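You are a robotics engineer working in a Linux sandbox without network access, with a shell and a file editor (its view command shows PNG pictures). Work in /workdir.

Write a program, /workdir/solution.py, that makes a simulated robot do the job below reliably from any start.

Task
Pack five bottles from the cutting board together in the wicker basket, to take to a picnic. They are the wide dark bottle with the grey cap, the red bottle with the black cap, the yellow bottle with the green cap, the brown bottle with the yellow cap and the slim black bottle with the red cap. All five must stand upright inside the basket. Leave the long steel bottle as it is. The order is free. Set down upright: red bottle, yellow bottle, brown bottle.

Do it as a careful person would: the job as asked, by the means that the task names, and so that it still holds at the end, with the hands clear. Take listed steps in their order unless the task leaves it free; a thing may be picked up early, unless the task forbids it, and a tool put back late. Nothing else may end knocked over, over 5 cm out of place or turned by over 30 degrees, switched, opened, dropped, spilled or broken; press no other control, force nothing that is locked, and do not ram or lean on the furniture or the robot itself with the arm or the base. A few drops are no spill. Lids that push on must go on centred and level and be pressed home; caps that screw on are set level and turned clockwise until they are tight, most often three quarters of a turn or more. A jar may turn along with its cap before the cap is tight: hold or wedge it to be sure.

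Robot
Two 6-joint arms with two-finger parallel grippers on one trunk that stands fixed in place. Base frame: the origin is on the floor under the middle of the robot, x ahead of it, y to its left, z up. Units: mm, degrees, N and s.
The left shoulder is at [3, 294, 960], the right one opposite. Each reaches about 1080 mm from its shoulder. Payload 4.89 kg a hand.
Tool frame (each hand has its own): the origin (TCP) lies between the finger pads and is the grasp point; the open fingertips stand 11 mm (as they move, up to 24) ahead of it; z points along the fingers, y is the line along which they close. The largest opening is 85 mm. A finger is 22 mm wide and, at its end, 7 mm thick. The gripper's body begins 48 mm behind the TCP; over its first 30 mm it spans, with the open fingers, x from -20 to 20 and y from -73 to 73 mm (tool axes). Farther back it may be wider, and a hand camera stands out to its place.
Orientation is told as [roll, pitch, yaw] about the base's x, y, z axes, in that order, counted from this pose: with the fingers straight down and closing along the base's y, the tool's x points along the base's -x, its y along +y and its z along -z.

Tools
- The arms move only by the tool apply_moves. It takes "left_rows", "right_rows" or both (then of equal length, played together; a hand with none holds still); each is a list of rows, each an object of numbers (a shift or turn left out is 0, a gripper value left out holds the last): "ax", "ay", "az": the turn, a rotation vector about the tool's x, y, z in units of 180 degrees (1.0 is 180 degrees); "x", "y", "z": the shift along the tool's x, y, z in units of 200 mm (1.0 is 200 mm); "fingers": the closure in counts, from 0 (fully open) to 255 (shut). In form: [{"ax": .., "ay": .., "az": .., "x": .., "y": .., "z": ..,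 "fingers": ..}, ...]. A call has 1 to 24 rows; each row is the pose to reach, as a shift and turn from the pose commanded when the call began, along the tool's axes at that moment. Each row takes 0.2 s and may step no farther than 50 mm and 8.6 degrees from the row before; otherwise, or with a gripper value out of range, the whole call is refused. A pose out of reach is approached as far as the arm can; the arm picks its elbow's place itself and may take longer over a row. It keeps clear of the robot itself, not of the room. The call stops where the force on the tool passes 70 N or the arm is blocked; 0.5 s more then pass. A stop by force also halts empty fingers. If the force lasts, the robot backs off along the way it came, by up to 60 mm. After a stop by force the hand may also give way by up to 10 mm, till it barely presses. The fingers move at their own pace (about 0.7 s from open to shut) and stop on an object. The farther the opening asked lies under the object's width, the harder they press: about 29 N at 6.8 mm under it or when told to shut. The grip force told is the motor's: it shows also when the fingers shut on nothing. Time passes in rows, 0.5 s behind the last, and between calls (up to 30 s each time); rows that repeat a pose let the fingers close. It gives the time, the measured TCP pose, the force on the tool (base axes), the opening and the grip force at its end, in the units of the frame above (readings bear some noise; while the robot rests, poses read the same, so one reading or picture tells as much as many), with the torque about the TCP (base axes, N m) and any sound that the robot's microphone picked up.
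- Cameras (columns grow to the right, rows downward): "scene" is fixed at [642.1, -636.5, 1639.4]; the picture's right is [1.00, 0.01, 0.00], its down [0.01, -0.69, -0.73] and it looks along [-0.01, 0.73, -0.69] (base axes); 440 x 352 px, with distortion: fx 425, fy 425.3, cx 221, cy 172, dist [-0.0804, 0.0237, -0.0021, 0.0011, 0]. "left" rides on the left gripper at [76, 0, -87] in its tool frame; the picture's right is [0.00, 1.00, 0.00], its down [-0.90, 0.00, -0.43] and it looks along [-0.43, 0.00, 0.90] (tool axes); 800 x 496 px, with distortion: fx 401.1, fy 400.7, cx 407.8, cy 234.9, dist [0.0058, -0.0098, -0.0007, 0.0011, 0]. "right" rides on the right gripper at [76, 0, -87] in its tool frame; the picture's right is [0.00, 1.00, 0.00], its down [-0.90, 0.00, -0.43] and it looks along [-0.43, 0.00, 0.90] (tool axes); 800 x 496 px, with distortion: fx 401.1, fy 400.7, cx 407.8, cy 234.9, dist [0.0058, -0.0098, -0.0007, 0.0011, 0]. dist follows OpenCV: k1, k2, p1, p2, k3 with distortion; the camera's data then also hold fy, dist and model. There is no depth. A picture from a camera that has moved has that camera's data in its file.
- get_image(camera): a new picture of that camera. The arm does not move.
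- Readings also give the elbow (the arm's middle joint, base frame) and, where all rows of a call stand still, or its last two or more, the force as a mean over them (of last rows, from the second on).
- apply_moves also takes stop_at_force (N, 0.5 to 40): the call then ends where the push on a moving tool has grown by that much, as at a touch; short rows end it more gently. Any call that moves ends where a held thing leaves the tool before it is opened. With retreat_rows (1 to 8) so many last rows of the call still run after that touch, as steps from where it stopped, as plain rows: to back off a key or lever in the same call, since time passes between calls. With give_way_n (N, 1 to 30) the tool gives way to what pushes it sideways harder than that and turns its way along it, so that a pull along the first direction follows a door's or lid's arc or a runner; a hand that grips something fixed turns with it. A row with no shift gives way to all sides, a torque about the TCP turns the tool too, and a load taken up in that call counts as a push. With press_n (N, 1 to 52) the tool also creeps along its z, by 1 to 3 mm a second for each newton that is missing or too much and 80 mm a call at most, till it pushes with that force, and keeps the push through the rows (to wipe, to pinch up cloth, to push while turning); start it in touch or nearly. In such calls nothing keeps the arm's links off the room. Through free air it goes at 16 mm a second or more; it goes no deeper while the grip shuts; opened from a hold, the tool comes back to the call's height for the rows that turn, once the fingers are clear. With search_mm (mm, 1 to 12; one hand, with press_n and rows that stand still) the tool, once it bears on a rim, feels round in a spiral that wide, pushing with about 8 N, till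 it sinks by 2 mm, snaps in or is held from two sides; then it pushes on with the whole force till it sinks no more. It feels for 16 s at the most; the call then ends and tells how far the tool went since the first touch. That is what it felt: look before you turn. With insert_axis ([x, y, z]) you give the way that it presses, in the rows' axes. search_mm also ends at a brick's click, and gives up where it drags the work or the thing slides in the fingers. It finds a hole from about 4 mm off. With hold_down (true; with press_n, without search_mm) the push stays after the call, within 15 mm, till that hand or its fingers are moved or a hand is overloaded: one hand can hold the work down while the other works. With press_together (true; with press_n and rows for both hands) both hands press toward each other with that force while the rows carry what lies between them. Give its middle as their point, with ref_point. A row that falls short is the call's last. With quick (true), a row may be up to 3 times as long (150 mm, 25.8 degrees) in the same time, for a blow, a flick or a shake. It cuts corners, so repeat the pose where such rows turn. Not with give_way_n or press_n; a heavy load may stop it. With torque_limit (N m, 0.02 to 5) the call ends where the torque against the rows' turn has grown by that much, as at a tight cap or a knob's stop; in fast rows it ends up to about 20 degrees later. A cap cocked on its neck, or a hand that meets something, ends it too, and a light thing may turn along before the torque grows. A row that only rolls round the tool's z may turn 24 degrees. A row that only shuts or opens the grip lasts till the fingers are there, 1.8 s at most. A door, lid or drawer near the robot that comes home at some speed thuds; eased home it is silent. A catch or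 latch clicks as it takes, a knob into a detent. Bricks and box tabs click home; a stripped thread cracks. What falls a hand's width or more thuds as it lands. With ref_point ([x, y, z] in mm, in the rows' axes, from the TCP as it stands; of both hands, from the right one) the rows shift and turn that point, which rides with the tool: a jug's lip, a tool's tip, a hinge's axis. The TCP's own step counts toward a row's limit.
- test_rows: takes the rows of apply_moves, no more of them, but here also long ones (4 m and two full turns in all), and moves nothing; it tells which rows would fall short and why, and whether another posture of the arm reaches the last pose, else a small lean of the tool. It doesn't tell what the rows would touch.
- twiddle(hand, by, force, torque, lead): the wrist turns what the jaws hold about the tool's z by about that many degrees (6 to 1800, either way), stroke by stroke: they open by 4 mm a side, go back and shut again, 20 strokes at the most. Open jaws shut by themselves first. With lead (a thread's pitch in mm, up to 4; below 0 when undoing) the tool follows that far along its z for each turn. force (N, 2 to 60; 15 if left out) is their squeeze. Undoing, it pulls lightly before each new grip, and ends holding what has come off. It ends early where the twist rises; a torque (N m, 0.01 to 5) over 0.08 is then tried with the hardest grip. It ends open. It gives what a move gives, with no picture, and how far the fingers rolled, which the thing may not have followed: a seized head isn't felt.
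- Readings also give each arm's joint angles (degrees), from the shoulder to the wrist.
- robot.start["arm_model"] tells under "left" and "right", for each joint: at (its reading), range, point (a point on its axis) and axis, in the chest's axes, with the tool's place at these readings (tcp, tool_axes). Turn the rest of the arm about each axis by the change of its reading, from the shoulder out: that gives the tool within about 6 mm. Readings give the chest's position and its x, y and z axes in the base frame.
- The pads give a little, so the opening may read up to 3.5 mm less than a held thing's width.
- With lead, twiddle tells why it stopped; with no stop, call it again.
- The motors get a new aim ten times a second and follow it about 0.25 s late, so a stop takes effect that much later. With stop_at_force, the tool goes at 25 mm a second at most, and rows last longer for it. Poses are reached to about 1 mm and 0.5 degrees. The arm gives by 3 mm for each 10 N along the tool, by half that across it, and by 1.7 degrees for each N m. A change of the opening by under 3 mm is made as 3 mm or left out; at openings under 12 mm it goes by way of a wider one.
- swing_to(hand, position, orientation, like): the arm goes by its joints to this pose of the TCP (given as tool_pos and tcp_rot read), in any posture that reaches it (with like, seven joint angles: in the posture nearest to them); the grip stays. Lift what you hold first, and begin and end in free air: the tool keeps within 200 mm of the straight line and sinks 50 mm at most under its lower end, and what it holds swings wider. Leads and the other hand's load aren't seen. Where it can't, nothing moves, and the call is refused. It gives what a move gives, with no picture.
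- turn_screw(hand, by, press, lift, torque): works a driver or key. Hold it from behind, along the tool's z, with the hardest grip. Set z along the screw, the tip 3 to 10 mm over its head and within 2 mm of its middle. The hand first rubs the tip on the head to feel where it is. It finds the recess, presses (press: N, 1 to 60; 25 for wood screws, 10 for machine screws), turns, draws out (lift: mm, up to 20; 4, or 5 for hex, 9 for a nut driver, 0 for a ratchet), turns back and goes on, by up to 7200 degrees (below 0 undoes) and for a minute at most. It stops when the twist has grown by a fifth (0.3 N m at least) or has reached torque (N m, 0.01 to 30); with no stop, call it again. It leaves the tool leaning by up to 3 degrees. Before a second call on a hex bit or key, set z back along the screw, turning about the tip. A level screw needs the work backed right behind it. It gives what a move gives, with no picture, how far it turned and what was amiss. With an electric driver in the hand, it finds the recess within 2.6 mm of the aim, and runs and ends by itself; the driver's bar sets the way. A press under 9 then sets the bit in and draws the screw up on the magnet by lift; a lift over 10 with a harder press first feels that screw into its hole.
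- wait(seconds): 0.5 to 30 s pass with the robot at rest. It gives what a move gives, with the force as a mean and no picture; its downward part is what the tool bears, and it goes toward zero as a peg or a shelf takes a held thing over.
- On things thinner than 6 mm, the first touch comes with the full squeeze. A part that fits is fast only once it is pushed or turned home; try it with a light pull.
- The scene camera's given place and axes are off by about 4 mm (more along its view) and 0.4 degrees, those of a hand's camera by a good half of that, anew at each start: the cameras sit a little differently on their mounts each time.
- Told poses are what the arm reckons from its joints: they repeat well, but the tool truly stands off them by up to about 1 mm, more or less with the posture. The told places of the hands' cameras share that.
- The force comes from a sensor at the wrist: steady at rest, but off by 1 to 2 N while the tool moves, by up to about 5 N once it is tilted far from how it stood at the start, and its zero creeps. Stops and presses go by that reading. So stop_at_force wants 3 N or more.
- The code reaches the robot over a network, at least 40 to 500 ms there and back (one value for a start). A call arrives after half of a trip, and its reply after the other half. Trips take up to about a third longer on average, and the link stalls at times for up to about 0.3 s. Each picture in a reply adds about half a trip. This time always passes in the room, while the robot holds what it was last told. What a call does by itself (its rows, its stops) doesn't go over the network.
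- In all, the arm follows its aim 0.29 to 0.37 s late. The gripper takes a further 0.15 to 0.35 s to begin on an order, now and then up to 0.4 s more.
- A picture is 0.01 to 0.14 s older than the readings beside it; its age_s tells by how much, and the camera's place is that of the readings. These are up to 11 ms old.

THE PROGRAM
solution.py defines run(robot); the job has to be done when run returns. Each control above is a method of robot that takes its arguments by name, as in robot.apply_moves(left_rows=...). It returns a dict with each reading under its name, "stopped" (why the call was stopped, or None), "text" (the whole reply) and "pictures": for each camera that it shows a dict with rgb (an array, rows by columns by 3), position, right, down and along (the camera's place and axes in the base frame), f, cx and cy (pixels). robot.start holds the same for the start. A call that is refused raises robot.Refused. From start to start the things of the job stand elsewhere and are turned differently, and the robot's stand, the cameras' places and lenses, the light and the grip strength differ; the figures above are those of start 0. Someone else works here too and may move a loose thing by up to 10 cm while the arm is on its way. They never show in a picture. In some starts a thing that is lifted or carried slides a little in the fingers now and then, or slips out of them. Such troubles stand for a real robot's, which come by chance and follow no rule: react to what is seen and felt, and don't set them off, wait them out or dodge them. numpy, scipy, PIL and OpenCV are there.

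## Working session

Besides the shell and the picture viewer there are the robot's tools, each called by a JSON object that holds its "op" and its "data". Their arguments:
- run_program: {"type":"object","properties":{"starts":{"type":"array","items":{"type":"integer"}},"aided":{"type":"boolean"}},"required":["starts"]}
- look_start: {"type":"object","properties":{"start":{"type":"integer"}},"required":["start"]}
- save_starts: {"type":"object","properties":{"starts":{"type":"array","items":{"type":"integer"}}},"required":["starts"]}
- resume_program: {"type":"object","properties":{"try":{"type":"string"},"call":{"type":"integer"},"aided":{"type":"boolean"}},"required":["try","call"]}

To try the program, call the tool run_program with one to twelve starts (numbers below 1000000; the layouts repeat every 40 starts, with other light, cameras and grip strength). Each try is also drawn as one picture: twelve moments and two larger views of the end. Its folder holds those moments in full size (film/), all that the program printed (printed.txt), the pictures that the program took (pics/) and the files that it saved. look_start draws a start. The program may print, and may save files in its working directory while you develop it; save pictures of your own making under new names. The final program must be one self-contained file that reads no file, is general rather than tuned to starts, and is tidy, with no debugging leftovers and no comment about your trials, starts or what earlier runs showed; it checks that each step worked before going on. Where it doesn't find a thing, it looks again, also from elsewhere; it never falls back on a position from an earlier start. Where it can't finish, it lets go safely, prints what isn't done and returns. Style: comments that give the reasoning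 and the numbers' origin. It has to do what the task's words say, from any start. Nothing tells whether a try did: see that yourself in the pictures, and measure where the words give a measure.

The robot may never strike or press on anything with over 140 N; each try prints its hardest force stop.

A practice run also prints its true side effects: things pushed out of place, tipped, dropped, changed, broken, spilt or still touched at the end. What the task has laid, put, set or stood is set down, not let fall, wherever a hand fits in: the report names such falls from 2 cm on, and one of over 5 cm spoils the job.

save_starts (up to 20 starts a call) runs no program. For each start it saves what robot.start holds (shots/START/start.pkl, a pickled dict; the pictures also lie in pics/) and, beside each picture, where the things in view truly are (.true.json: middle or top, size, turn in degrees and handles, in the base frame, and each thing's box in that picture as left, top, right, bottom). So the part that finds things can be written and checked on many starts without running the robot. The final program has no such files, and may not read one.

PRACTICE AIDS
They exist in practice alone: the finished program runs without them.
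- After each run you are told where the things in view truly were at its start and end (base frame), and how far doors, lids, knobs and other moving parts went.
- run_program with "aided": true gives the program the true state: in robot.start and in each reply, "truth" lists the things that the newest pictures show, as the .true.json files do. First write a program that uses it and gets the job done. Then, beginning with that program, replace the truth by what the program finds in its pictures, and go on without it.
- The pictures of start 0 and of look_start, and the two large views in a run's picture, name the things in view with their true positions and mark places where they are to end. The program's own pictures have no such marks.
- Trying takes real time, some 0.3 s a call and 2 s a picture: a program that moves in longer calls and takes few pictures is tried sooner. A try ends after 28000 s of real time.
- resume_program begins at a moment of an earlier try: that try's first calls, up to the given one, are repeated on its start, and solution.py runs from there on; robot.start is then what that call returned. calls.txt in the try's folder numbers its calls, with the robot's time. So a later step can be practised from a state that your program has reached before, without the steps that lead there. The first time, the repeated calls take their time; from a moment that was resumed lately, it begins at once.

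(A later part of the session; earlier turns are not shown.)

```bash
cd /workdir && cat src/a_geometry.py src/c_plan.py
```

```text
"""Pack five bottles from the cutting board upright into the wicker basket.

The five fit with only about 7 mm between them and to the wall, which leaves no room for a finger beside their bodies,
so each is held by its cap. The right arm does the work: the fridge beside the board is in the left arm's way.

The robot may stand at an angle to the counter, so nothing comes near it before the scene camera has shown the board.
Then the job runs in rounds, and each round starts from what the hand camera shows at that moment:
  1. Survey: find the basket and the bottles, and so check what the last round did.
  2. Plan: choose the arrangement, the order and the grips together, and try the whole move on a model of the room.
  3. Act: look again from close by, grip, carry low, lower until the floor is felt, let go.
Whatever goes otherwise than planned ends the round. A bottle that has fallen over is stood up on the board again.

Lengths are in mm and angles in degrees. Unless a comment says otherwise they are in the room frame: the robot's base
frame, turned about the right shoulder until x points square at the counter.
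"""

import copy
import functools
import itertools
from contextlib import suppress
from dataclasses import dataclass
from typing import NamedTuple

import cv2
import numpy as np
from scipy.ndimage import maximum_filter, uniform_filter
from scipy.optimize import minimize
from scipy.sparse.csgraph import dijkstra
from scipy.spatial.transform import Rotation

# ======================================================================================================================
# The things: their measured sizes and shapes. Where they stand is found in the pictures.
# ======================================================================================================================

UP = np.array([0.0, 0.0, 1.0])
BOARD_Z = 934.0  # top of the cutting board; the cameras give no depth, so places are found at known heights
BOARD_HALF = np.array([200.0, 202.0])
FRIDGE_GAP = 48.0  # from the board's left edge to the fridge: 58 mm, less 10 for the error in the board's place
BASKET_FLOOR_Z = BOARD_Z + 5
RIM_Z = BOARD_Z + 97  # middle of the round cane that forms the basket's rim
RIM_RADIUS = 5.2
BASKET_HALF = np.array([92.3, 67.5])  # the clear opening inside the rim
BASKET_CORNER = 26.0  # radius of the opening's corners


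def unit(v):
    return v / np.linalg.norm(v, axis=-1, keepdims=True)


def heading(degrees):
    """Level unit vectors, counted from the x axis toward the y axis."""
    a = np.radians(degrees)
    return np.stack([np.cos(a), np.sin(a), np.zeros_like(a)], -1)


def rounded_box(points, half, corner=0.0, middle=(0, 0, 0)):
    """Distance from a rectangle or box with rounded corners; negative inside, as are all distances here."""
    beyond = [np.abs(points[..., i] - middle[i]) - (half[i] - corner) for i in range(len(half))]
    outside = np.sqrt(sum(np.maximum(b, 0) ** 2 for b in beyond))
    return outside + np.minimum(functools.reduce(np.maximum, beyond), 0) - corner


class Kind:
    """One of the bottles: its colours and its outline, as (radius, height) from the foot up to the top of the cap."""

    def __init__(self, name, body_colour, cap_colour, outline):
        self.name, self.body_colour, self.cap_colour = name, body_colour, cap_colour
        self.outline = np.array(outline, float)
        self.radius = self.outline[0, 0]
        self.cap_radius, self.height = self.outline[-1]
        self.cap_height = self.height - self.outline[-2, 1]
        # The fingertips reach up to 16 mm past the gripped point; from this depth they end just above the shoulder.
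        self.grip_depth = min(10.0, self.cap_height - 10)
        # At a smaller lean its middle is still over its foot (taken as 0.9 of the radius), and it rights itself.
        self.tipping_lean = np.degrees(np.arctan(1.8 * self.radius / self.height))

    def radius_at(self, height):
        return np.interp(height, self.outline[:, 1], self.outline[:, 0])

    def distances(self):
        """Distance from the bottle's skin, tabled in half millimetres over the radius and the height from -80 mm."""
        radius, height = np.meshgrid(np.arange(0, 120, 0.5), np.arange(-80, 320, 0.5), indexing="ij")
        inside = (radius <= self.radius_at(height)) & (height >= 0) & (height <= self.height)
        away = [cv2.distanceTransform(m.astype(np.uint8), cv2.DIST_L2, 5) for m in (~inside, inside)]
        return (away[0] - away[1]) / 2


# The colours name entries of COLOURS. The red bottle's black cap shines grey from above, hence "dull".
GREENS = Kind("wide dark bottle", "violet", "grey",
              [(37, 0), (37, 106), (35, 115), (28, 126), (29.5, 130), (29.5, 146)])
SOY = Kind("slim black bottle", "black", "red", [(28, 0), (28, 108), (24, 128), (13, 157), (15.7, 160), (15.7, 180)])
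LEMON = Kind("yellow bottle", "yellow", "green", [(25, 0), (25, 82), (22, 97), (13, 117), (15.7, 120), (15.7, 140)])
SESAME = Kind("brown bottle", "brown", "yellow", [(24, 0), (24, 90), (21, 106), (13, 127), (15.7, 130), (15.7, 150)])
HOT = Kind("red bottle", "red", "dull", [(22, 0), (22, 90), (19.5, 106), (13, 127), (15.7, 130), (15.7, 150)])
KINDS = (GREENS, SOY, LEMON, SESAME, HOT)  # the five to pack, widest first
STEEL = Kind("steel bottle", "dull", "black", [(35, 0), (35, 188), (31, 201), (24, 208), (26, 210), (26, 235)])


@dataclass(eq=False)
class Bottle:
    """A bottle in some pose: the middle of its cap's top, and the unit vector from its foot to there."""

    kind: Kind
    top: np.ndarray
    axis: np.ndarray

    @classmethod
    def standing(cls, kind, xy, floor):
        return cls(kind, np.array([xy[0], xy[1], floor + kind.height]), UP)

    @property
    def foot(self):
        return self.top - self.kind.height * self.axis

    @property
    def middle(self):
        return self.top - self.kind.height / 2 * self.axis

    @property
    def lean(self):
        return np.degrees(np.arccos(np.clip(self.axis[2], -1, 1)))

    @property
    def fallen(self):
        """Lying, or propped on something: 8 degrees is half the lean at which the slim ones tip."""
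        return self.lean > 8

    @property
    def lowest(self):
        """Height of its lowest point."""
        radii, heights = self.kind.outline.T
        rise = self.axis[..., 2:]
        return self.foot[..., 2] + (heights * rise - radii * np.sqrt(np.maximum(1 - rise ** 2, 0))).min(-1)

    def distance(self, points):
        offset = points - self.foot
        height = offset @ self.axis
        radius = np.sqrt(np.maximum(np.einsum("...i,...i", offset, offset) - height ** 2, 0))
        table = self.kind.distances
        return table[np.minimum(2 * radius + 0.5, len(table) - 1).astype(int),
                     np.clip(2 * height + 160.5, 0, table.shape[1] - 1).astype(int)]

    def spokes(self, count):
        """Unit vectors all round its axis."""
        side = unit(np.cross(self.axis, [0.6, 0.8, 0.0] if abs(self.axis[2]) > 0.5 else UP))
        return heading(np.arange(count) * 360 / count) @ np.array([side, np.cross(self.axis, side), self.axis])

    def surface(self):
        """Points on its skin, about 10 mm apart."""
        heights = np.linspace(0, self.kind.height, int(self.kind.height / 10))
        rings = self.kind.radius_at(heights)[:, None, None] * self.spokes(int(self.kind.radius / 1.5))
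        return (self.foot + heights[:, None, None] * self.axis + rings).reshape(-1, 3)


@dataclass(eq=False)
class Basket:
    """The basket's middle (x, y) and the heading of its long side. "Local" places are along and across that side."""

    middle: np.ndarray
    yaw: float

    @property
    def axes(self):
        return heading(np.array([self.yaw, self.yaw + 90]))[:, :2]

    def local(self, points):
        return (points[..., :2] - self.middle) @ self.axes.T

    def world(self, local):
        return self.middle + local @ self.axes

    def depth_inside(self, points):
        """How far inside the wall the points lie, seen from above."""
        return -rounded_box(self.local(points), BASKET_HALF, BASKET_CORNER)

    def floor(self, point):
        """Height of what lies under the point: the basket's floor or the board."""
        return BASKET_FLOOR_Z if self.depth_inside(point) > 0 else BOARD_Z

    def holds(self, bottle):
        """Judged by the bottle's lower end, since the cap of a leaning one may be on the other side of the rim."""
        return self.depth_inside(bottle.foot + bottle.kind.radius * bottle.axis) > 0

    def stand(self, bottle):
        """The bottle stood upright on what lies under its cap."""
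        return Bottle.standing(bottle.kind, bottle.top, self.floor(bottle.top))

    def ring(self, beyond, count):
        """Places all round the basket, that far beyond the inner side of its wall."""
        local = heading((np.arange(count) + 0.5) * 360 / count)[:, :2] * (BASKET_HALF + beyond)
        for _ in range(8):
            local -= unit(local) * (rounded_box(local, BASKET_HALF, BASKET_CORNER) - beyond)[:, None]
        return self.world(local)

    def surface(self):
        """Points on its wall, about 10 mm apart."""
        ring = self.ring(RIM_RADIUS, 72)
        return np.vstack([np.c_[ring, np.full(len(ring), z)] for z in np.arange(RIM_Z, BOARD_Z, -10)])

    def distance(self, points):
        """Distance from its wall, taken to be as thick as the rim all the way down."""
        aside = np.abs(self.depth_inside(points) + RIM_RADIUS) - RIM_RADIUS
        above = points[..., 2] - (RIM_Z + RIM_RADIUS)
        return np.hypot(np.maximum(aside, 0), np.maximum(above, 0)) + np.minimum(np.maximum(aside, above), 0)


@dataclass(eq=False)
class Block:
    """A box to keep out of, square to the counter."""

    low: np.ndarray
    high: np.ndarray

    @classmethod
    def around(cls, thing, margin):
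        return cls(thing.surface().min(0) - margin, thing.surface().max(0) + margin)

    def distance(self, points):
        return rounded_box(points, (self.high - self.low) / 2, middle=(self.low + self.high) / 2)


def room_blocks(board):
    """The kitchen round the board, measured from the board's middle, since the robot may stand anywhere before it."""
    def block(x, y, top):
        return Block(np.array([board[0] + x[0], board[1] + y[0], 0]), np.array([board[0] + x[1], board[1] + y[1], top]))

    wall = BOARD_HALF[1] + FRIDGE_GAP
    return [block((-260, 600), (-1500, wall), BOARD_Z),  # the counter with the board
            block((-380, 600), (wall, 1500), 1900),  # the fridge
            block((130, 600), (-350, -210), BOARD_Z + 100),  # the spout of the tap
            block((230, 600), (-1500, wall), BOARD_Z + 170),  # what stands behind the board
            block((-260, 600), (-1500, -430), BOARD_Z + 170)]  # what stands beyond the sink


# ======================================================================================================================
# The right arm and its hand, as a model to try moves on. Most functions take whole arrays of poses.
# ======================================================================================================================

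class Pose(NamedTuple):
    """The TCP's place p, and the tool's axes as the columns of R."""

    p: np.ndarray
    R: np.ndarray

    def at(self, index):
        return Pose(self.p[index], self.R[index])

    def shifted(self, by):
        return Pose(self.p + by, self.R)

    def in_room(self, facing):
        """A pose given in the base frame, in the room frame whose x axis has that heading there.

        The turn is about the arm's first axis, so one model of the arm holds in both frames.
        """
        return Pose(SHOULDER + about_z(-facing) @ (self.p - SHOULDER), about_z(-facing) @ self.R)

    def carry(self, bottle):
        """A bottle given in the tool frame, in the room frame."""
        return Bottle(bottle.kind, self.p + self.R @ bottle.top, self.R @ bottle.axis)

    def relative(self, bottle):
        """A bottle given in the room frame, in the tool frame."""
        return Bottle(bottle.kind, (bottle.top - self.p) @ self.R, bottle.axis @ self.R)


FINGERS_DOWN = np.diag([-1.0, 1.0, -1.0])  # the tool's axes where roll, pitch and yaw read 0


def hand_axes(azimuth, tilt):
    """Axes of a hand with level jaws, tilted from straight down toward the azimuth, its camera on the upper side."""
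    ahead = heading(azimuth)
    sin, cos = (f(np.radians(tilt))[..., None] for f in (np.sin, np.cos))
    x, z = cos * ahead + sin * UP, sin * ahead - cos * UP
    return np.stack([x, np.cross(z, x), z], -1)


def turn_between(a, b):
    """The rotation vector from pose a to pose b, in a's axes."""
    return Rotation.from_matrix(a.R.T @ b.R).as_rotvec(degrees=True)


def tilting(a, b):
    """The smallest rotation that takes direction a to direction b."""
    normal = np.cross(a, b)
    return Rotation.from_rotvec(unit(normal + 1e-12) * np.arctan2(np.linalg.norm(normal), a @ b)).as_matrix()


def about_z(degrees):
    return np.stack([heading(degrees), heading(degrees + 90), 0 * heading(degrees) + UP], -1)


def blend(a, b, shares):
    """Poses at these shares of the straight way from a to b."""
    turns = Rotation.from_rotvec(shares[:, None] * turn_between(a, b), degrees=True)
    return Pose(a.p + shares[:, None] * (b.p - a.p), a.R @ turns.as_matrix())


# Where the first two axes cross, and the distances between the further ones, as robot.start["arm_model"] gives them.
SHOULDER = np.array([60.0, -420.0, 960.0])
UPPER_ARM, FOREARM, WRIST_ASIDE, WRIST_AHEAD, TOOL_LENGTH = 425.0, 392.0, 134.0, 100.0, 242.1
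LINK_RADIUS = 50.0  # the robot does not keep its links off the room, so the model has them as tubes this thick


def solve_arm(pose):
    """The joint angles for a pose, elbow up, and points along the links from the wrist to the elbow.

    The angles are in the order of the robot's seven readings, of which the third is always 0.
    """
    def dot(a, b):
        return np.einsum("...i,...i", a, b)

    x, z = pose.R[..., 0], pose.R[..., 2]
    wrist = pose.p - TOOL_LENGTH * z - SHOULDER
    # The arm folds in an upright plane that passes the wrist at a fixed distance.
    pan = np.arctan2(wrist[..., 1], wrist[..., 0]) - np.arcsin(
        WRIST_ASIDE / np.maximum(np.hypot(wrist[..., 0], wrist[..., 1]), WRIST_ASIDE))
    ahead, left = heading(np.degrees(pan)), heading(np.degrees(pan) + 90)
    # The last link before the wrist lies along that plane, square to the tool; the two long links reach its other end.
    link = unit(np.cross(z, left) + 1e-9)
    knuckle = wrist - WRIST_AHEAD * link
    out, up = dot(knuckle, ahead), knuckle[..., 2]
    bend = np.arccos(np.clip((out ** 2 + up ** 2 - UPPER_ARM ** 2 - FOREARM ** 2) / (2 * UPPER_ARM * FOREARM), -1, 1))
    lift = np.arctan2(out, up) - np.arctan2(FOREARM * np.sin(bend), UPPER_ARM + FOREARM * np.cos(bend))
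    pitch = lift + bend - np.arctan2(-link[..., 2], dot(link, ahead))
< truncated lines 327-533 >
..., obstacles, (24, 12))  # wide margins: it moves fast


def harm_to(other, places, kind):
    """The part of fall_harm() for landing on another bottle, which would topple both."""
    reach = kind.radius + other.kind.radius
    return 60 * ramp(np.linalg.norm(places[..., :2] - other.middle[:2], axis=-1), reach + 4, reach - 10)


def fall_harm(places, kind, board, basket, bottles=()):
    """How bad it would be to lose a bottle with its foot at these places; 1 is low over bare board, where it stands.

    From higher up it topples, off the rim it may lodge out of reach, and near the board's edge it may be lost for good.
    """
    inside = basket.depth_inside(places)
    height = ramp(places[..., 2] - BOARD_Z, 40, 140)
    over_rim = ramp(np.abs(inside + RIM_RADIUS) - RIM_RADIUS, kind.radius + 4, kind.radius - 4)
    near_edge = ramp(rounded_box(places[..., :2] - board, BOARD_HALF), -kind.radius - 40, 0) * (inside < 0)
    return 1 + 10 * height + 20 * over_rim + 80 * near_edge * (height + 0.1) + sum(
        harm_to(other, places, kind) for other in bottles)


def gates(kind, basket):
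    """Places round the basket where a bottle can be raised to cross the rim, 14 mm off the wall."""
    return basket.ring(2 * RIM_RADIUS + kind.radius + 14, 20)


def carry_route(start, goal, held, board, basket, obstacles):
    """A route for a held bottle, in level and upright legs, as one carries a full glass: low and over clear ground."""
    ends = [pose.carry(held) for pose in (start, goal)]
    columns = [end.middle[:2] for end in ends]
    columns += [*gates(held.kind, basket), *basket.ring(-held.kind.radius - 10, 6),
                *(columns[0] + 70 * heading(np.arange(0.0, 360, 45))[:, :2])]
    places = [np.append(end.middle[:2], end.lowest) for end in ends]
    turns = [start.R, goal.R]
    for R, column, level in itertools.product(turning_stages(start, goal), columns, CARRY_LEVELS):
        places.append(np.append(column, BOARD_Z + level))
        turns.append(R)
    nodes = stack([holding(held, R, place, place[2]) for R, place in zip(turns, places)])
    places = np.array(places)
    apart = np.abs(places[:, None] - places) > 2
    a, b = np.nonzero(~apart[..., :2].any(-1) | ~apart[..., 2])  # pairs in one column or on one level
    tolls = np.full(apart.shape[:2], np.inf)
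    tolls[a, b] = fall_harm(np.linspace(places[a], places[b], 16), held.kind, board, basket,
                            [thing for thing in obstacles if isinstance(thing, Bottle)]).mean(0)
    points = np.vstack([hand_points(held_width(held)), held.surface()])
    return cheapest_route(nodes, tolls, points, obstacles, (10, 6))  # the basket has no more than 7 mm to give


# ---- Arrangements in the basket, as a local place for each kind

def packing_gaps(places, radii, count):
    """All gaps of the first `count` bottles: to every other bottle, to the walls and to the corners."""
    first, second = np.triu_indices(len(radii), 1)
    first, second = first[first < count], second[first < count]
    between = np.linalg.norm(places[first] - places[second], axis=1) - radii[first] - radii[second]
    walls = BASKET_HALF - np.abs(places[:count]) - radii[:count, None]
    corners = -rounded_box(places[:count], BASKET_HALF, BASKET_CORNER) - radii[:count]
    return np.concatenate([between, walls.ravel(), corners])


def widen_gaps(places, packed):
    """Shift the places, round the bottles already packed, to make the least gap widest. Gives that gap and them."""
    radii = np.array([kind.radius for kind in [*places, *packed]])
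    fixed = np.reshape(list(packed.values()), (-1, 2))

    def gaps(x):
        return packing_gaps(np.vstack([x[:-1].reshape(-1, 2), fixed]), radii, len(places))

    # The last unknown is the least gap. The small second term centres the bottles that have room to spare.
    x = minimize(lambda x: -x[-1] - np.minimum(gaps(x), 14).sum() / 50, np.append(list(places.values()), 0),
                 method="SLSQP", constraints={"type": "ineq", "fun": lambda x: gaps(x) - x[-1]},
                 options={"maxiter": 40, "ftol": 1e-3}).x
    return gaps(x).min(), dict(zip(places, x[:-1].reshape(-1, 2)))


def packings(bottles, basket):
    """Good arrangements of the bottles still to come, each with its least gap, given those in the basket."""
    packed = {bottle.kind: basket.local(bottle.top) for bottle in bottles}
    kinds, found = [kind for kind in KINDS if kind not in packed], []
    if not packed:
        # The roomiest pattern: the two wide ones along one wall, the three small ones in any order along the other.
        rows = np.array([[35, 23], [-50, 30], [-60, -30], [0, -37], [60, -37]])
        for small in itertools.permutations(KINDS[2:]):
            gap, places = widen_gaps(dict(zip([*KINDS[:2], *small], rows)), {})
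            found += [(gap, {kind: place * mirror for kind, place in places.items()})
                      for mirror in itertools.product((1, -1), repeat=2)]
        return found
    # The packed ones may stand anywhere, so the others are strewn into the free spots, many times over.
    random = np.random.default_rng(0)
    for _ in range(12 * len(kinds)):
        taken = dict(packed)
        for kind in kinds:
            spots = random.uniform(-1, 1, (60, 2)) * (BASKET_HALF - kind.radius - 5)
            gaps = [np.linalg.norm(spots - place, axis=1) - kind.radius - other.radius
                    for other, place in taken.items()]
            taken[kind] = spots[np.min([np.zeros(60), *gaps], 0).argmax()]
        gap, places = widen_gaps({kind: taken[kind] for kind in kinds}, packed)
        if all(max(np.linalg.norm(places[k] - other[k]) for k in kinds) > 12 for _, other in found):  # a new one
            found.append((gap, places))
    best = max(gap for gap, _ in found)
    return sorted((f for f in found if f[0] > best - 2), key=lambda f: -f[0])[:12]


def best_gap(bottles, basket):
    return max(gap for gap, _ in packings(bottles, basket))


# ---- The order of packing, and the grips

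class GraspTable:
    """The cost of each tilt (rows) and azimuth (columns) of the hand on a standing bottle's cap."""

    def __init__(self, bottle, slack, rise, fixed):
        self.grips = Grip(hand_axes(*np.meshgrid(AZIMUTHS, TILTS)), bottle.kind.grip_depth, slack)
        poses = self.grips.on(bottle)
        # The arm must reach it, also raised by `rise`, with the wrist rolled to the same side as at the lookouts.
        self.usable = reachable(poses, 6) & reachable(poses.shifted(rise * UP), 3) & (solve_arm(poses)[0][..., 6] > 0)
        self.clearance = gauge(poses.at(self.usable), hand_points(self.grips.opening(bottle.kind)))
        # Better are azimuths near the lookouts', which save turning, and poses that can be left straight upward.
        self.bias = 1e-4 * np.abs(AZIMUTHS - 55) + 0.02 * ~reachable(poses.shifted(70 * UP)) + 1e3 * ~self.usable
        self.fixed = fixed

    def costs(self, others):
        """The table, with these other bottles standing about."""
        costs = self.bias.copy()
        costs[self.usable] += sum(risk(self.clearance(thing)) for thing in [*self.fixed, *others])
        return costs

    def best_grip(self, costs, row):
        return self.grips._replace(axes=self.grips.axes[row, costs[row].argmin()])


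class DropTable(GraspTable):
    """The same for a bottle at its place in the basket, with an estimate of the harm on the way there."""

    def __init__(self, target, board, basket, fixed):
        super().__init__(target, TIGHT, OVER_RIM, fixed)
        # A hand that points toward the basket's middle has most of the rim in its camera's sight.
        self.bias += 2e-4 * (50 + heading(AZIMUTHS)[:, :2] @ (target.top[:2] - basket.middle))
        # Each way in goes up at a gate and straight across.
        starts = np.c_[gates(target.kind, basket), np.full(20, BOARD_Z + OVER_RIM)]
        self.kind, self.ways = target.kind, np.linspace(starts, [*target.top[:2], BOARD_Z + OVER_RIM], 16)
        self.lengths = np.linalg.norm(self.ways[-1] - starts, axis=1)
        self.harm = (OVER_RIM * fall_harm(starts - OVER_RIM / 2 * UP, target.kind, board, basket)
                     + self.lengths * fall_harm(self.ways, target.kind, board, basket).mean(0))

    def way_in(self, packed):
        """Cost of the best of those ways, with these bottles in the basket."""
        over = sum(harm_to(other, self.ways, self.kind).mean(0) for other in packed)
        return HARM_WEIGHT * (self.harm + self.lengths * over).min()


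class Step(NamedTuple):
    """Packing one bottle next."""

    cost: float  # of this step and the best way to go on after it
    way_in: float  # the part of that cost which is this step's estimated way over the rim
    bottle: Bottle
    pick: Grip
    drop: Grip
    places: dict  # the arrangement that it works toward


def possible_steps(waiting, packed, board, basket, fixed):
    """Every next step, over all arrangements and orders: no bottle may wall in another, outside the basket or in it."""
    picks = {bottle: GraspTable(bottle, TIGHT if basket.holds(bottle) else WIDE, LOW, fixed) for bottle in waiting}
    steps = []
    for gap, places in packings(packed, basket):
        targets = {b: Bottle.standing(b.kind, basket.world(places[b.kind]), BASKET_FLOOR_Z) for b in waiting}
        drops = {bottle: DropTable(target, board, basket, fixed) for bottle, target in targets.items()}

        @functools.cache
        def first_steps(left):
            options = []
            for bottle in left:
                rest, moved = left - {bottle}, [targets[b] for b in waiting if b not in left]
                pick, drop = (table[bottle].costs([*rest, *moved]) for table in (picks, drops))
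                way_in = drops[bottle].way_in([*packed, *moved])
                # An order ends with the cost of the gaps (about ten of them) and of any bottle it could not pack.
                after = min((step.cost for step in first_steps(rest)), default=100 * len(rest) + 10 * risk(gap))
                # The bottle stays upright, so both ends share the tilt. Near 30 degrees the camera looks straight down.
                totals = pick.min(1) + drop.min(1) + 3e-4 * np.abs(TILTS - 30) + way_in + after
                options += [Step(totals[t], way_in, bottle, picks[bottle].best_grip(pick, t),
                                 drops[bottle].best_grip(drop, t), places)
                            for t in range(len(TILTS)) if max(pick[t].min(), drop[t].min()) < risk(2)]
            return options

        steps += first_steps(frozenset(waiting))
    return steps


# ---- Standing a fallen bottle up again

class AnyGrip:
    """Every way to grip a bottle in any pose, each with the cost of the best side to come from.

    The grips are listed in the same order for every pose, so two such lists tell which serve for both ends of a move.
    """

    SLANTS = np.arange(-120.0, 121, 10)  # between the fingers and the bottle's axis

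    def __init__(self, bottle, obstacles):
        kind, bearing = bottle.kind, np.degrees(np.arctan2(bottle.axis[1], bottle.axis[0]))
        axes = hand_axes(*np.meshgrid(bearing + np.arange(0.0, 360, 15), self.SLANTS))
        depths = [kind.grip_depth, *kind.height * np.array([0.45, 0.62, 0.8])]  # the cap, and along the straight body
        self.grips, costs = [], []
        for depth, ahead in itertools.product(depths, (GRIP_AHEAD, 16)):  # the very fingertips fit into tight spots
            grip = Grip(axes, depth, TIGHT, ahead)
            poses = grip.on(bottle)
            usable = reachable(poses, 3) & reachable(poses.shifted(LOW * UP))
            room = clearances(poses.at(usable), hand_points(grip.opening(kind)), [bottle, *obstacles])
            # Held far from its centre of mass, a bottle that is not upright may swing between the pads.
            lever = abs(depth - 0.55 * kind.height) * np.sin(np.radians(bottle.lean))
            cost = np.full(usable.shape, np.inf)
            cost[usable] = np.where(room.min(-1) > 0, risk(room).sum(-1) + (lever / 120) ** 2 + ahead / 80, np.inf)
            costs.append(cost.min(1))
            self.grips += [grip._replace(axes=row[side]) for row, side in zip(axes, cost.argmin(1))]
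        self.costs = np.concatenate(costs)


def best_spots(kind, axis, board, basket, obstacles, count):
    """Distinct poses for a bottle with this axis on the board: clear of things and of the edge, and near the arm."""
    def cost(bottle):
        skin = bottle.surface()
        room = min(thing.distance(skin[skin[:, 2] > BOARD_Z + 20]).min() for thing in obstacles)  # bar the board
        inside = -rounded_box(skin[:, :2] - board, BOARD_HALF).max()
        return 10 * risk(room - 2) + 10 * risk(inside) + 1e-3 * np.linalg.norm(bottle.middle - SHOULDER)

    rest = Bottle(kind, kind.height / 2 * axis, axis)
    spots = plane(board, 170, 20.0, BOARD_Z - rest.lowest).reshape(-1, 3)
    spots, chosen = spots[basket.depth_inside(spots) < 0], []
    for score, spot in sorted((cost(Bottle(kind, spot + rest.top, axis)), tuple(spot)) for spot in spots):
        if score < 2 and all(np.linalg.norm(spot - other.middle) > 45 for other in chosen):  # 2: about 10 mm clear
            chosen.append(Bottle(kind, spot + rest.top, axis))
    return chosen[:count]


class Rescue(NamedTuple):
    """Moving a bottle from where it is to a pose on the board."""

    cost: float  # of this move and those that follow until it can be taken by its cap
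    bottle: Bottle
    pick: Grip
    drop: Grip
    target: Bottle


def possible_rescues(bottle, board, basket, obstacles):
    """Moves that stand the bottle up, or, as one grip may not serve for that, first lay it down turned another way."""
    kind, picks = bottle.kind, AnyGrip(bottle, obstacles)
    if np.isinf(picks.costs).all():
        return []
    standing = best_spots(kind, UP, board, basket, obstacles, 8)
    lying = [spot for axis in heading(np.arange(0.0, 360, 30))
             for spot in best_spots(kind, axis, board, basket, obstacles, 3)]
    drops = {target: AnyGrip(target, obstacles) for target in [*standing, *lying]}
    # What is left to do from each target, worked backward for up to two more moves at 0.5 each.
    after = dict.fromkeys(lying, np.inf)
    after.update({target: GraspTable(target, WIDE, LOW, obstacles).costs([]).min() for target in standing})
    for _ in range(2):
        to_finish = np.min([np.inf + picks.costs, *(drops[target].costs + after[target] for target in drops)], 0)
        after.update({target: 0.5 + (drops[target].costs + to_finish).min() for target in lying})
    rescues = []
    for target, table in drops.items():
        totals = picks.costs + table.costs + after[target] + 3e-4 * np.linalg.norm(target.middle - bottle.middle)
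        rescues += [Rescue(totals[row], bottle, picks.grips[row], table.grips[row], target)
                    for row in np.flatnonzero(totals < 20)]  # dearer ones end where the cap is out of reach
    return rescues
```

```bash
cd /workdir && sh dev/build.sh && wc -l solution.py && grep -in "truth\|spy" solution.py; awk 'length>120' solution.py | wc -l; sed -n 325,440p src/a_geometry.py; sed -n 1,125p src/c_plan.py
```

```text
1784 solution.py
1784 solution.py
0
    lift = np.arctan2(out, up) - np.arctan2(FOREARM * np.sin(bend), UPPER_ARM + FOREARM * np.cos(bend))
    pitch = lift + bend - np.arctan2(-link[..., 2], dot(link, ahead))
    swivel = np.arccos(np.clip(dot(z, left), -1, 1))
    roll = np.arctan2(dot(np.cross(x, link), z), -dot(link, x))
    joints = np.degrees(np.stack([pan, lift, 0 * pan, bend, pitch, swivel, roll], -1))
    elbow = UPPER_ARM * (np.sin(lift)[..., None] * ahead + np.cos(lift)[..., None] * UP)
    forearm_end = knuckle - WRIST_ASIDE * left
    chain = [wrist - 10 * z, knuckle + 15 * left, forearm_end - 20 * left, elbow]
    links = [a + s * (b - a) for a, b in zip(chain, chain[1:]) for s in np.linspace(0, 1, 6)]
    return joints, SHOULDER + np.stack(links, -2)


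def reachable(pose, spare=0.0):
    """Whether the arm gets there in its working posture, with so many degrees to spare in each joint.

    The limits are the joints' ranges, narrowed so that the elbow is never straight, the wrist's axes never fall in
    line (swivel 0 or 180), the arm does not fold onto itself and the wrist keeps 50 mm off the circle round the
    shoulder that it can't enter: there, straight moves would fall short.
    """
    joints = solve_arm(pose)[0]
    wrist_out = np.linalg.norm((pose.p - TOOL_LENGTH * pose.R[..., 2] - SHOULDER)[..., :2], axis=-1)
    low = np.array([-100, -60, -90, 12, -10, 26, -169]) + spare
    high = np.array([100, 100, 90, 138, 208, 154, 171]) - spare * np.array([1, 1, 1, 1, 1, 1, 0.5])
    return ((joints > low) & (joints < high)).all(-1) & (wrist_out > WRIST_ASIDE + 50 + 3 * spare)


def box_skin(x, y, z):
    """Points on the faces of a box, at most 9 mm apart: closer than the rim, the thinnest obstacle, is thick."""
    sides = [np.linspace(a, b, int((b - a) / 9) + 2) for a, b in (x, y, z)]
    grid = np.stack(np.meshgrid(*sides, indexing="ij"), -1)
    skin = np.ones(grid.shape[:3], bool)
    skin[1:-1, 1:-1, 1:-1] = False
    return grid[skin]


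def finger_boxes(opening):
    """The finger on the +y side as boxes in the tool frame: its tip, its pad and three parts of its linkage."""
    inner = opening / 2
    # It swings on a 57.5 mm link, which puts its tip 11 mm ahead of the TCP when open and 24 mm when shut.
    tip = 11 + np.sqrt(57.5 ** 2 - (inner - 5.7) ** 2) - 44
    return [((-11, 11), (inner, inner + 8), (tip - 8, tip)),
            ((-12, 12), (inner, inner + 16), (tip - 38, tip - 8)),
            ((-14, 14), (inner + 4, inner + 32), (tip - 58, tip - 40)),
            ((-20, 20), (min(inner, 10), inner + 14), (-78, tip - 46)),
            ((-14, 14), (30, max(inner + 32, 68)), (-94, tip - 62))]


@functools.cache
def hand_points(opening):
    """The hand's skin in the tool frame: the fingers, the round body back to the wrist, and what stands out from it."""
    finger = np.vstack([box_skin(*box) for box in finger_boxes(opening)])
    rings = [radius * heading(np.arange(0, 360, 15)) + z * UP
             for radius, z in [(28, -80), (38, -90)] + [(41, z) for z in range(-105, -240, -20)]]
    return np.vstack([finger, finger * [1, -1, 1], *rings,
                      box_skin((-56, -48), (-22, 22), (-126, -72)),  # opposite the camera
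                      box_skin((85, 103), (-24, 24), (-118, -74))])  # the camera's housing


def gauge(poses, points):
    """A function that tells for each pose how far a thing is from these points of the tool and from the arm."""
    cloud = poses.p[..., None, :] + points @ np.swapaxes(poses.R, -1, -2)
    links = solve_arm(poses)[1]
    return functools.cache(
        lambda thing: np.minimum(thing.distance(cloud).min(-1), thing.distance(links).min(-1) - LINK_RADIUS))


def clearances(poses, points, obstacles):
    """Those distances, by pose and obstacle."""
    return np.stack(list(map(gauge(poses, points), obstacles)), -1)


# ======================================================================================================================
# Planning. Choices are compared by cost, where 1 is a touch: see risk(). Mere preferences get weights so small that
# they only decide between choices which all keep well clear.
# ======================================================================================================================

FULL_OPENING = 85.3
# The opening beyond a cap's width: wide on the board, tight where the neighbours in the basket leave no more room.
WIDE, TIGHT = 24.0, 14.0
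GRIP_AHEAD = 8.0  # the gripped point lies this far ahead of the TCP, so the fingertips stay above the shoulder
# Hand attitudes for standing bottles. The right shoulder is to the right of the board, so the hand points left.
TILTS = np.arange(0.0, 71, 10)
AZIMUTHS = np.arange(10.0, 141, 10)

# A bottle can slide this far down before its cap leaves the fingertips, and every carrying height allows for that.
# The heights are of its foot over the board: clear of the board, a lying bottle, the rim, the short and the tall caps.
MOST_SLIDE = 27.0
LOW, OVER_RIM = MOST_SLIDE + 5, MOST_SLIDE + 103
CARRY_LEVELS = (LOW, MOST_SLIDE + 55, OVER_RIM, MOST_SLIDE + 156, MOST_SLIDE + 186)
HARM_WEIGHT = 4e-5  # cost of a mm carried, per unit of fall_harm(): 100 mm over other bottles weigh as a 6 mm clearance


def risk(clearance):
    """Cost of passing so close to a thing. It falls off over 4 mm, about the error in a place from the pictures."""
    return np.exp(-np.minimum(clearance, 40) / 4)


class Grip(NamedTuple):
    """A way to hold a bottle, whichever way up it is."""

    axes: np.ndarray  # the hand's axes if the bottle stood upright
    depth: float  # of the gripped point under the top of the cap
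    slack: float  # opening beyond the bottle's width while the fingers come and go
    ahead: float = GRIP_AHEAD

    def on(self, bottle):
        """The hand's pose for this grip on that bottle."""
        axes = tilting(UP, bottle.axis) @ self.axes
        return Pose(bottle.top - self.depth * bottle.axis - self.ahead * axes[..., 2], axes)

    def width(self, kind):
        return round(2 * kind.radius_at(kind.height - self.depth), 1)

    def opening(self, kind):
        return min(self.width(kind) + self.slack, FULL_OPENING)

    def label(self, kind):
        """The same for grips that differ only in the side they come from."""
        return kind, self.depth, round(self.axes[2, 2], 2)


def held_width(held):
    """Width between the pads of a bottle that is given in the tool frame."""
    return round(2 * held.kind.radius_at((GRIP_AHEAD * UP - held.foot) @ held.axis), 1)


def holding(held, axes, xy, lowest):
    """The hand's pose with these axes that has the held bottle's middle over xy and its lowest point at that height."""
    turned = Pose(np.zeros(3), axes).carry(held)
    return Pose(np.array([*(xy[:2] - turned.middle[:2]), lowest - turned.lowest]), axes)


# ---- Ways for the hand: the cheapest chain of straight legs through a set of candidate poses

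class Route(NamedTuple):
    poses: list
    cost: float


def stack(poses):
    return Pose(*map(np.array, zip(*poses)))


def separations(a, b, weights=(1, 1, 1)):
    """Distance from each pose of a to each of b. A degree counts as 2 mm, which it moves the hand's body by."""
    cosines = (np.einsum("aij,bij->ab", a.R, b.R) - 1) / 2
    turns = np.degrees(np.arccos(np.clip(cosines, -1, 1)))
    return np.linalg.norm((a.p[:, None] - b.p) * weights, axis=-1) + 2 * turns


def turning_stages(start, goal):
    """The hand's axes from start to goal. A long roll is cut in stages, as the short way round may pass its stop."""
    first, last = solve_arm(stack([start, goal]))[0][:, 6]
    if abs(last - first) < 130:
        return [start.R, goal.R]
    shares = np.linspace(0, 1, 4)
    unrolled = blend(Pose(start.p, start.R @ about_z(-first)), Pose(goal.p, goal.R @ about_z(-last)), shares)
    return list(unrolled.R @ about_z(first + shares * (last - first)))


def cheapest_route(nodes, tolls, points, obstacles, margins):
    """The route from node 0 to node 1 that keeps the tool's points clear by the first margin it can; else None.

    A leg costs its length times its toll, and 60 mm more for the stop at its end. Only the legs of the cheapest route
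    are checked; a blocked one is struck out and the search repeated.
    """
    room, lengths, ends = clearances(nodes, points, obstacles), separations(nodes, nodes), nodes.at(slice(2))
    rolls = solve_arm(nodes)[0][:, 6]
    if room[1].min() < -2:  # the goal itself is blocked
        return None
    for margin in margins:
        def needed(poses):
            # Over either end the hand may be as close to a thing as at that end; sideways from there it has to gain.
            return np.minimum(margin, (room[:2] - 1.5 + 0.05 * separations(poses, ends, (1, 1, 0))[..., None]).min(1))

        @functools.cache
        def is_free(a, b):
            poses = blend(nodes.at(a), nodes.at(b), np.linspace(0, 1, int(lengths[a, b] / 12) + 3)[1:-1])
            return reachable(poses, -4).all() and (clearances(poses, points, obstacles) >= needed(poses)).all()

        usable = reachable(nodes, -3) & (room >= needed(nodes)).all(-1)
        usable[:2] = True
        usable = np.flatnonzero(usable)
        costs = np.where(np.abs(rolls[:, None] - rolls) < 150, tolls * (lengths + 1) + 60, np.inf)[usable][:, usable]
        for _ in range(250):
            totals, following = dijkstra(costs, indices=1, return_predecessors=True)
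            if np.isinf(totals[0]):
                break
            path = [0]
            while path[-1] != 1:
                path.append(following[path[-1]])
            blocked = next((leg for leg in zip(path, path[1:]) if not is_free(*usable[list(leg)])), None)
            if not blocked:
                return Route([nodes.at(i) for i in usable[path[1:]]], totals[0])
```

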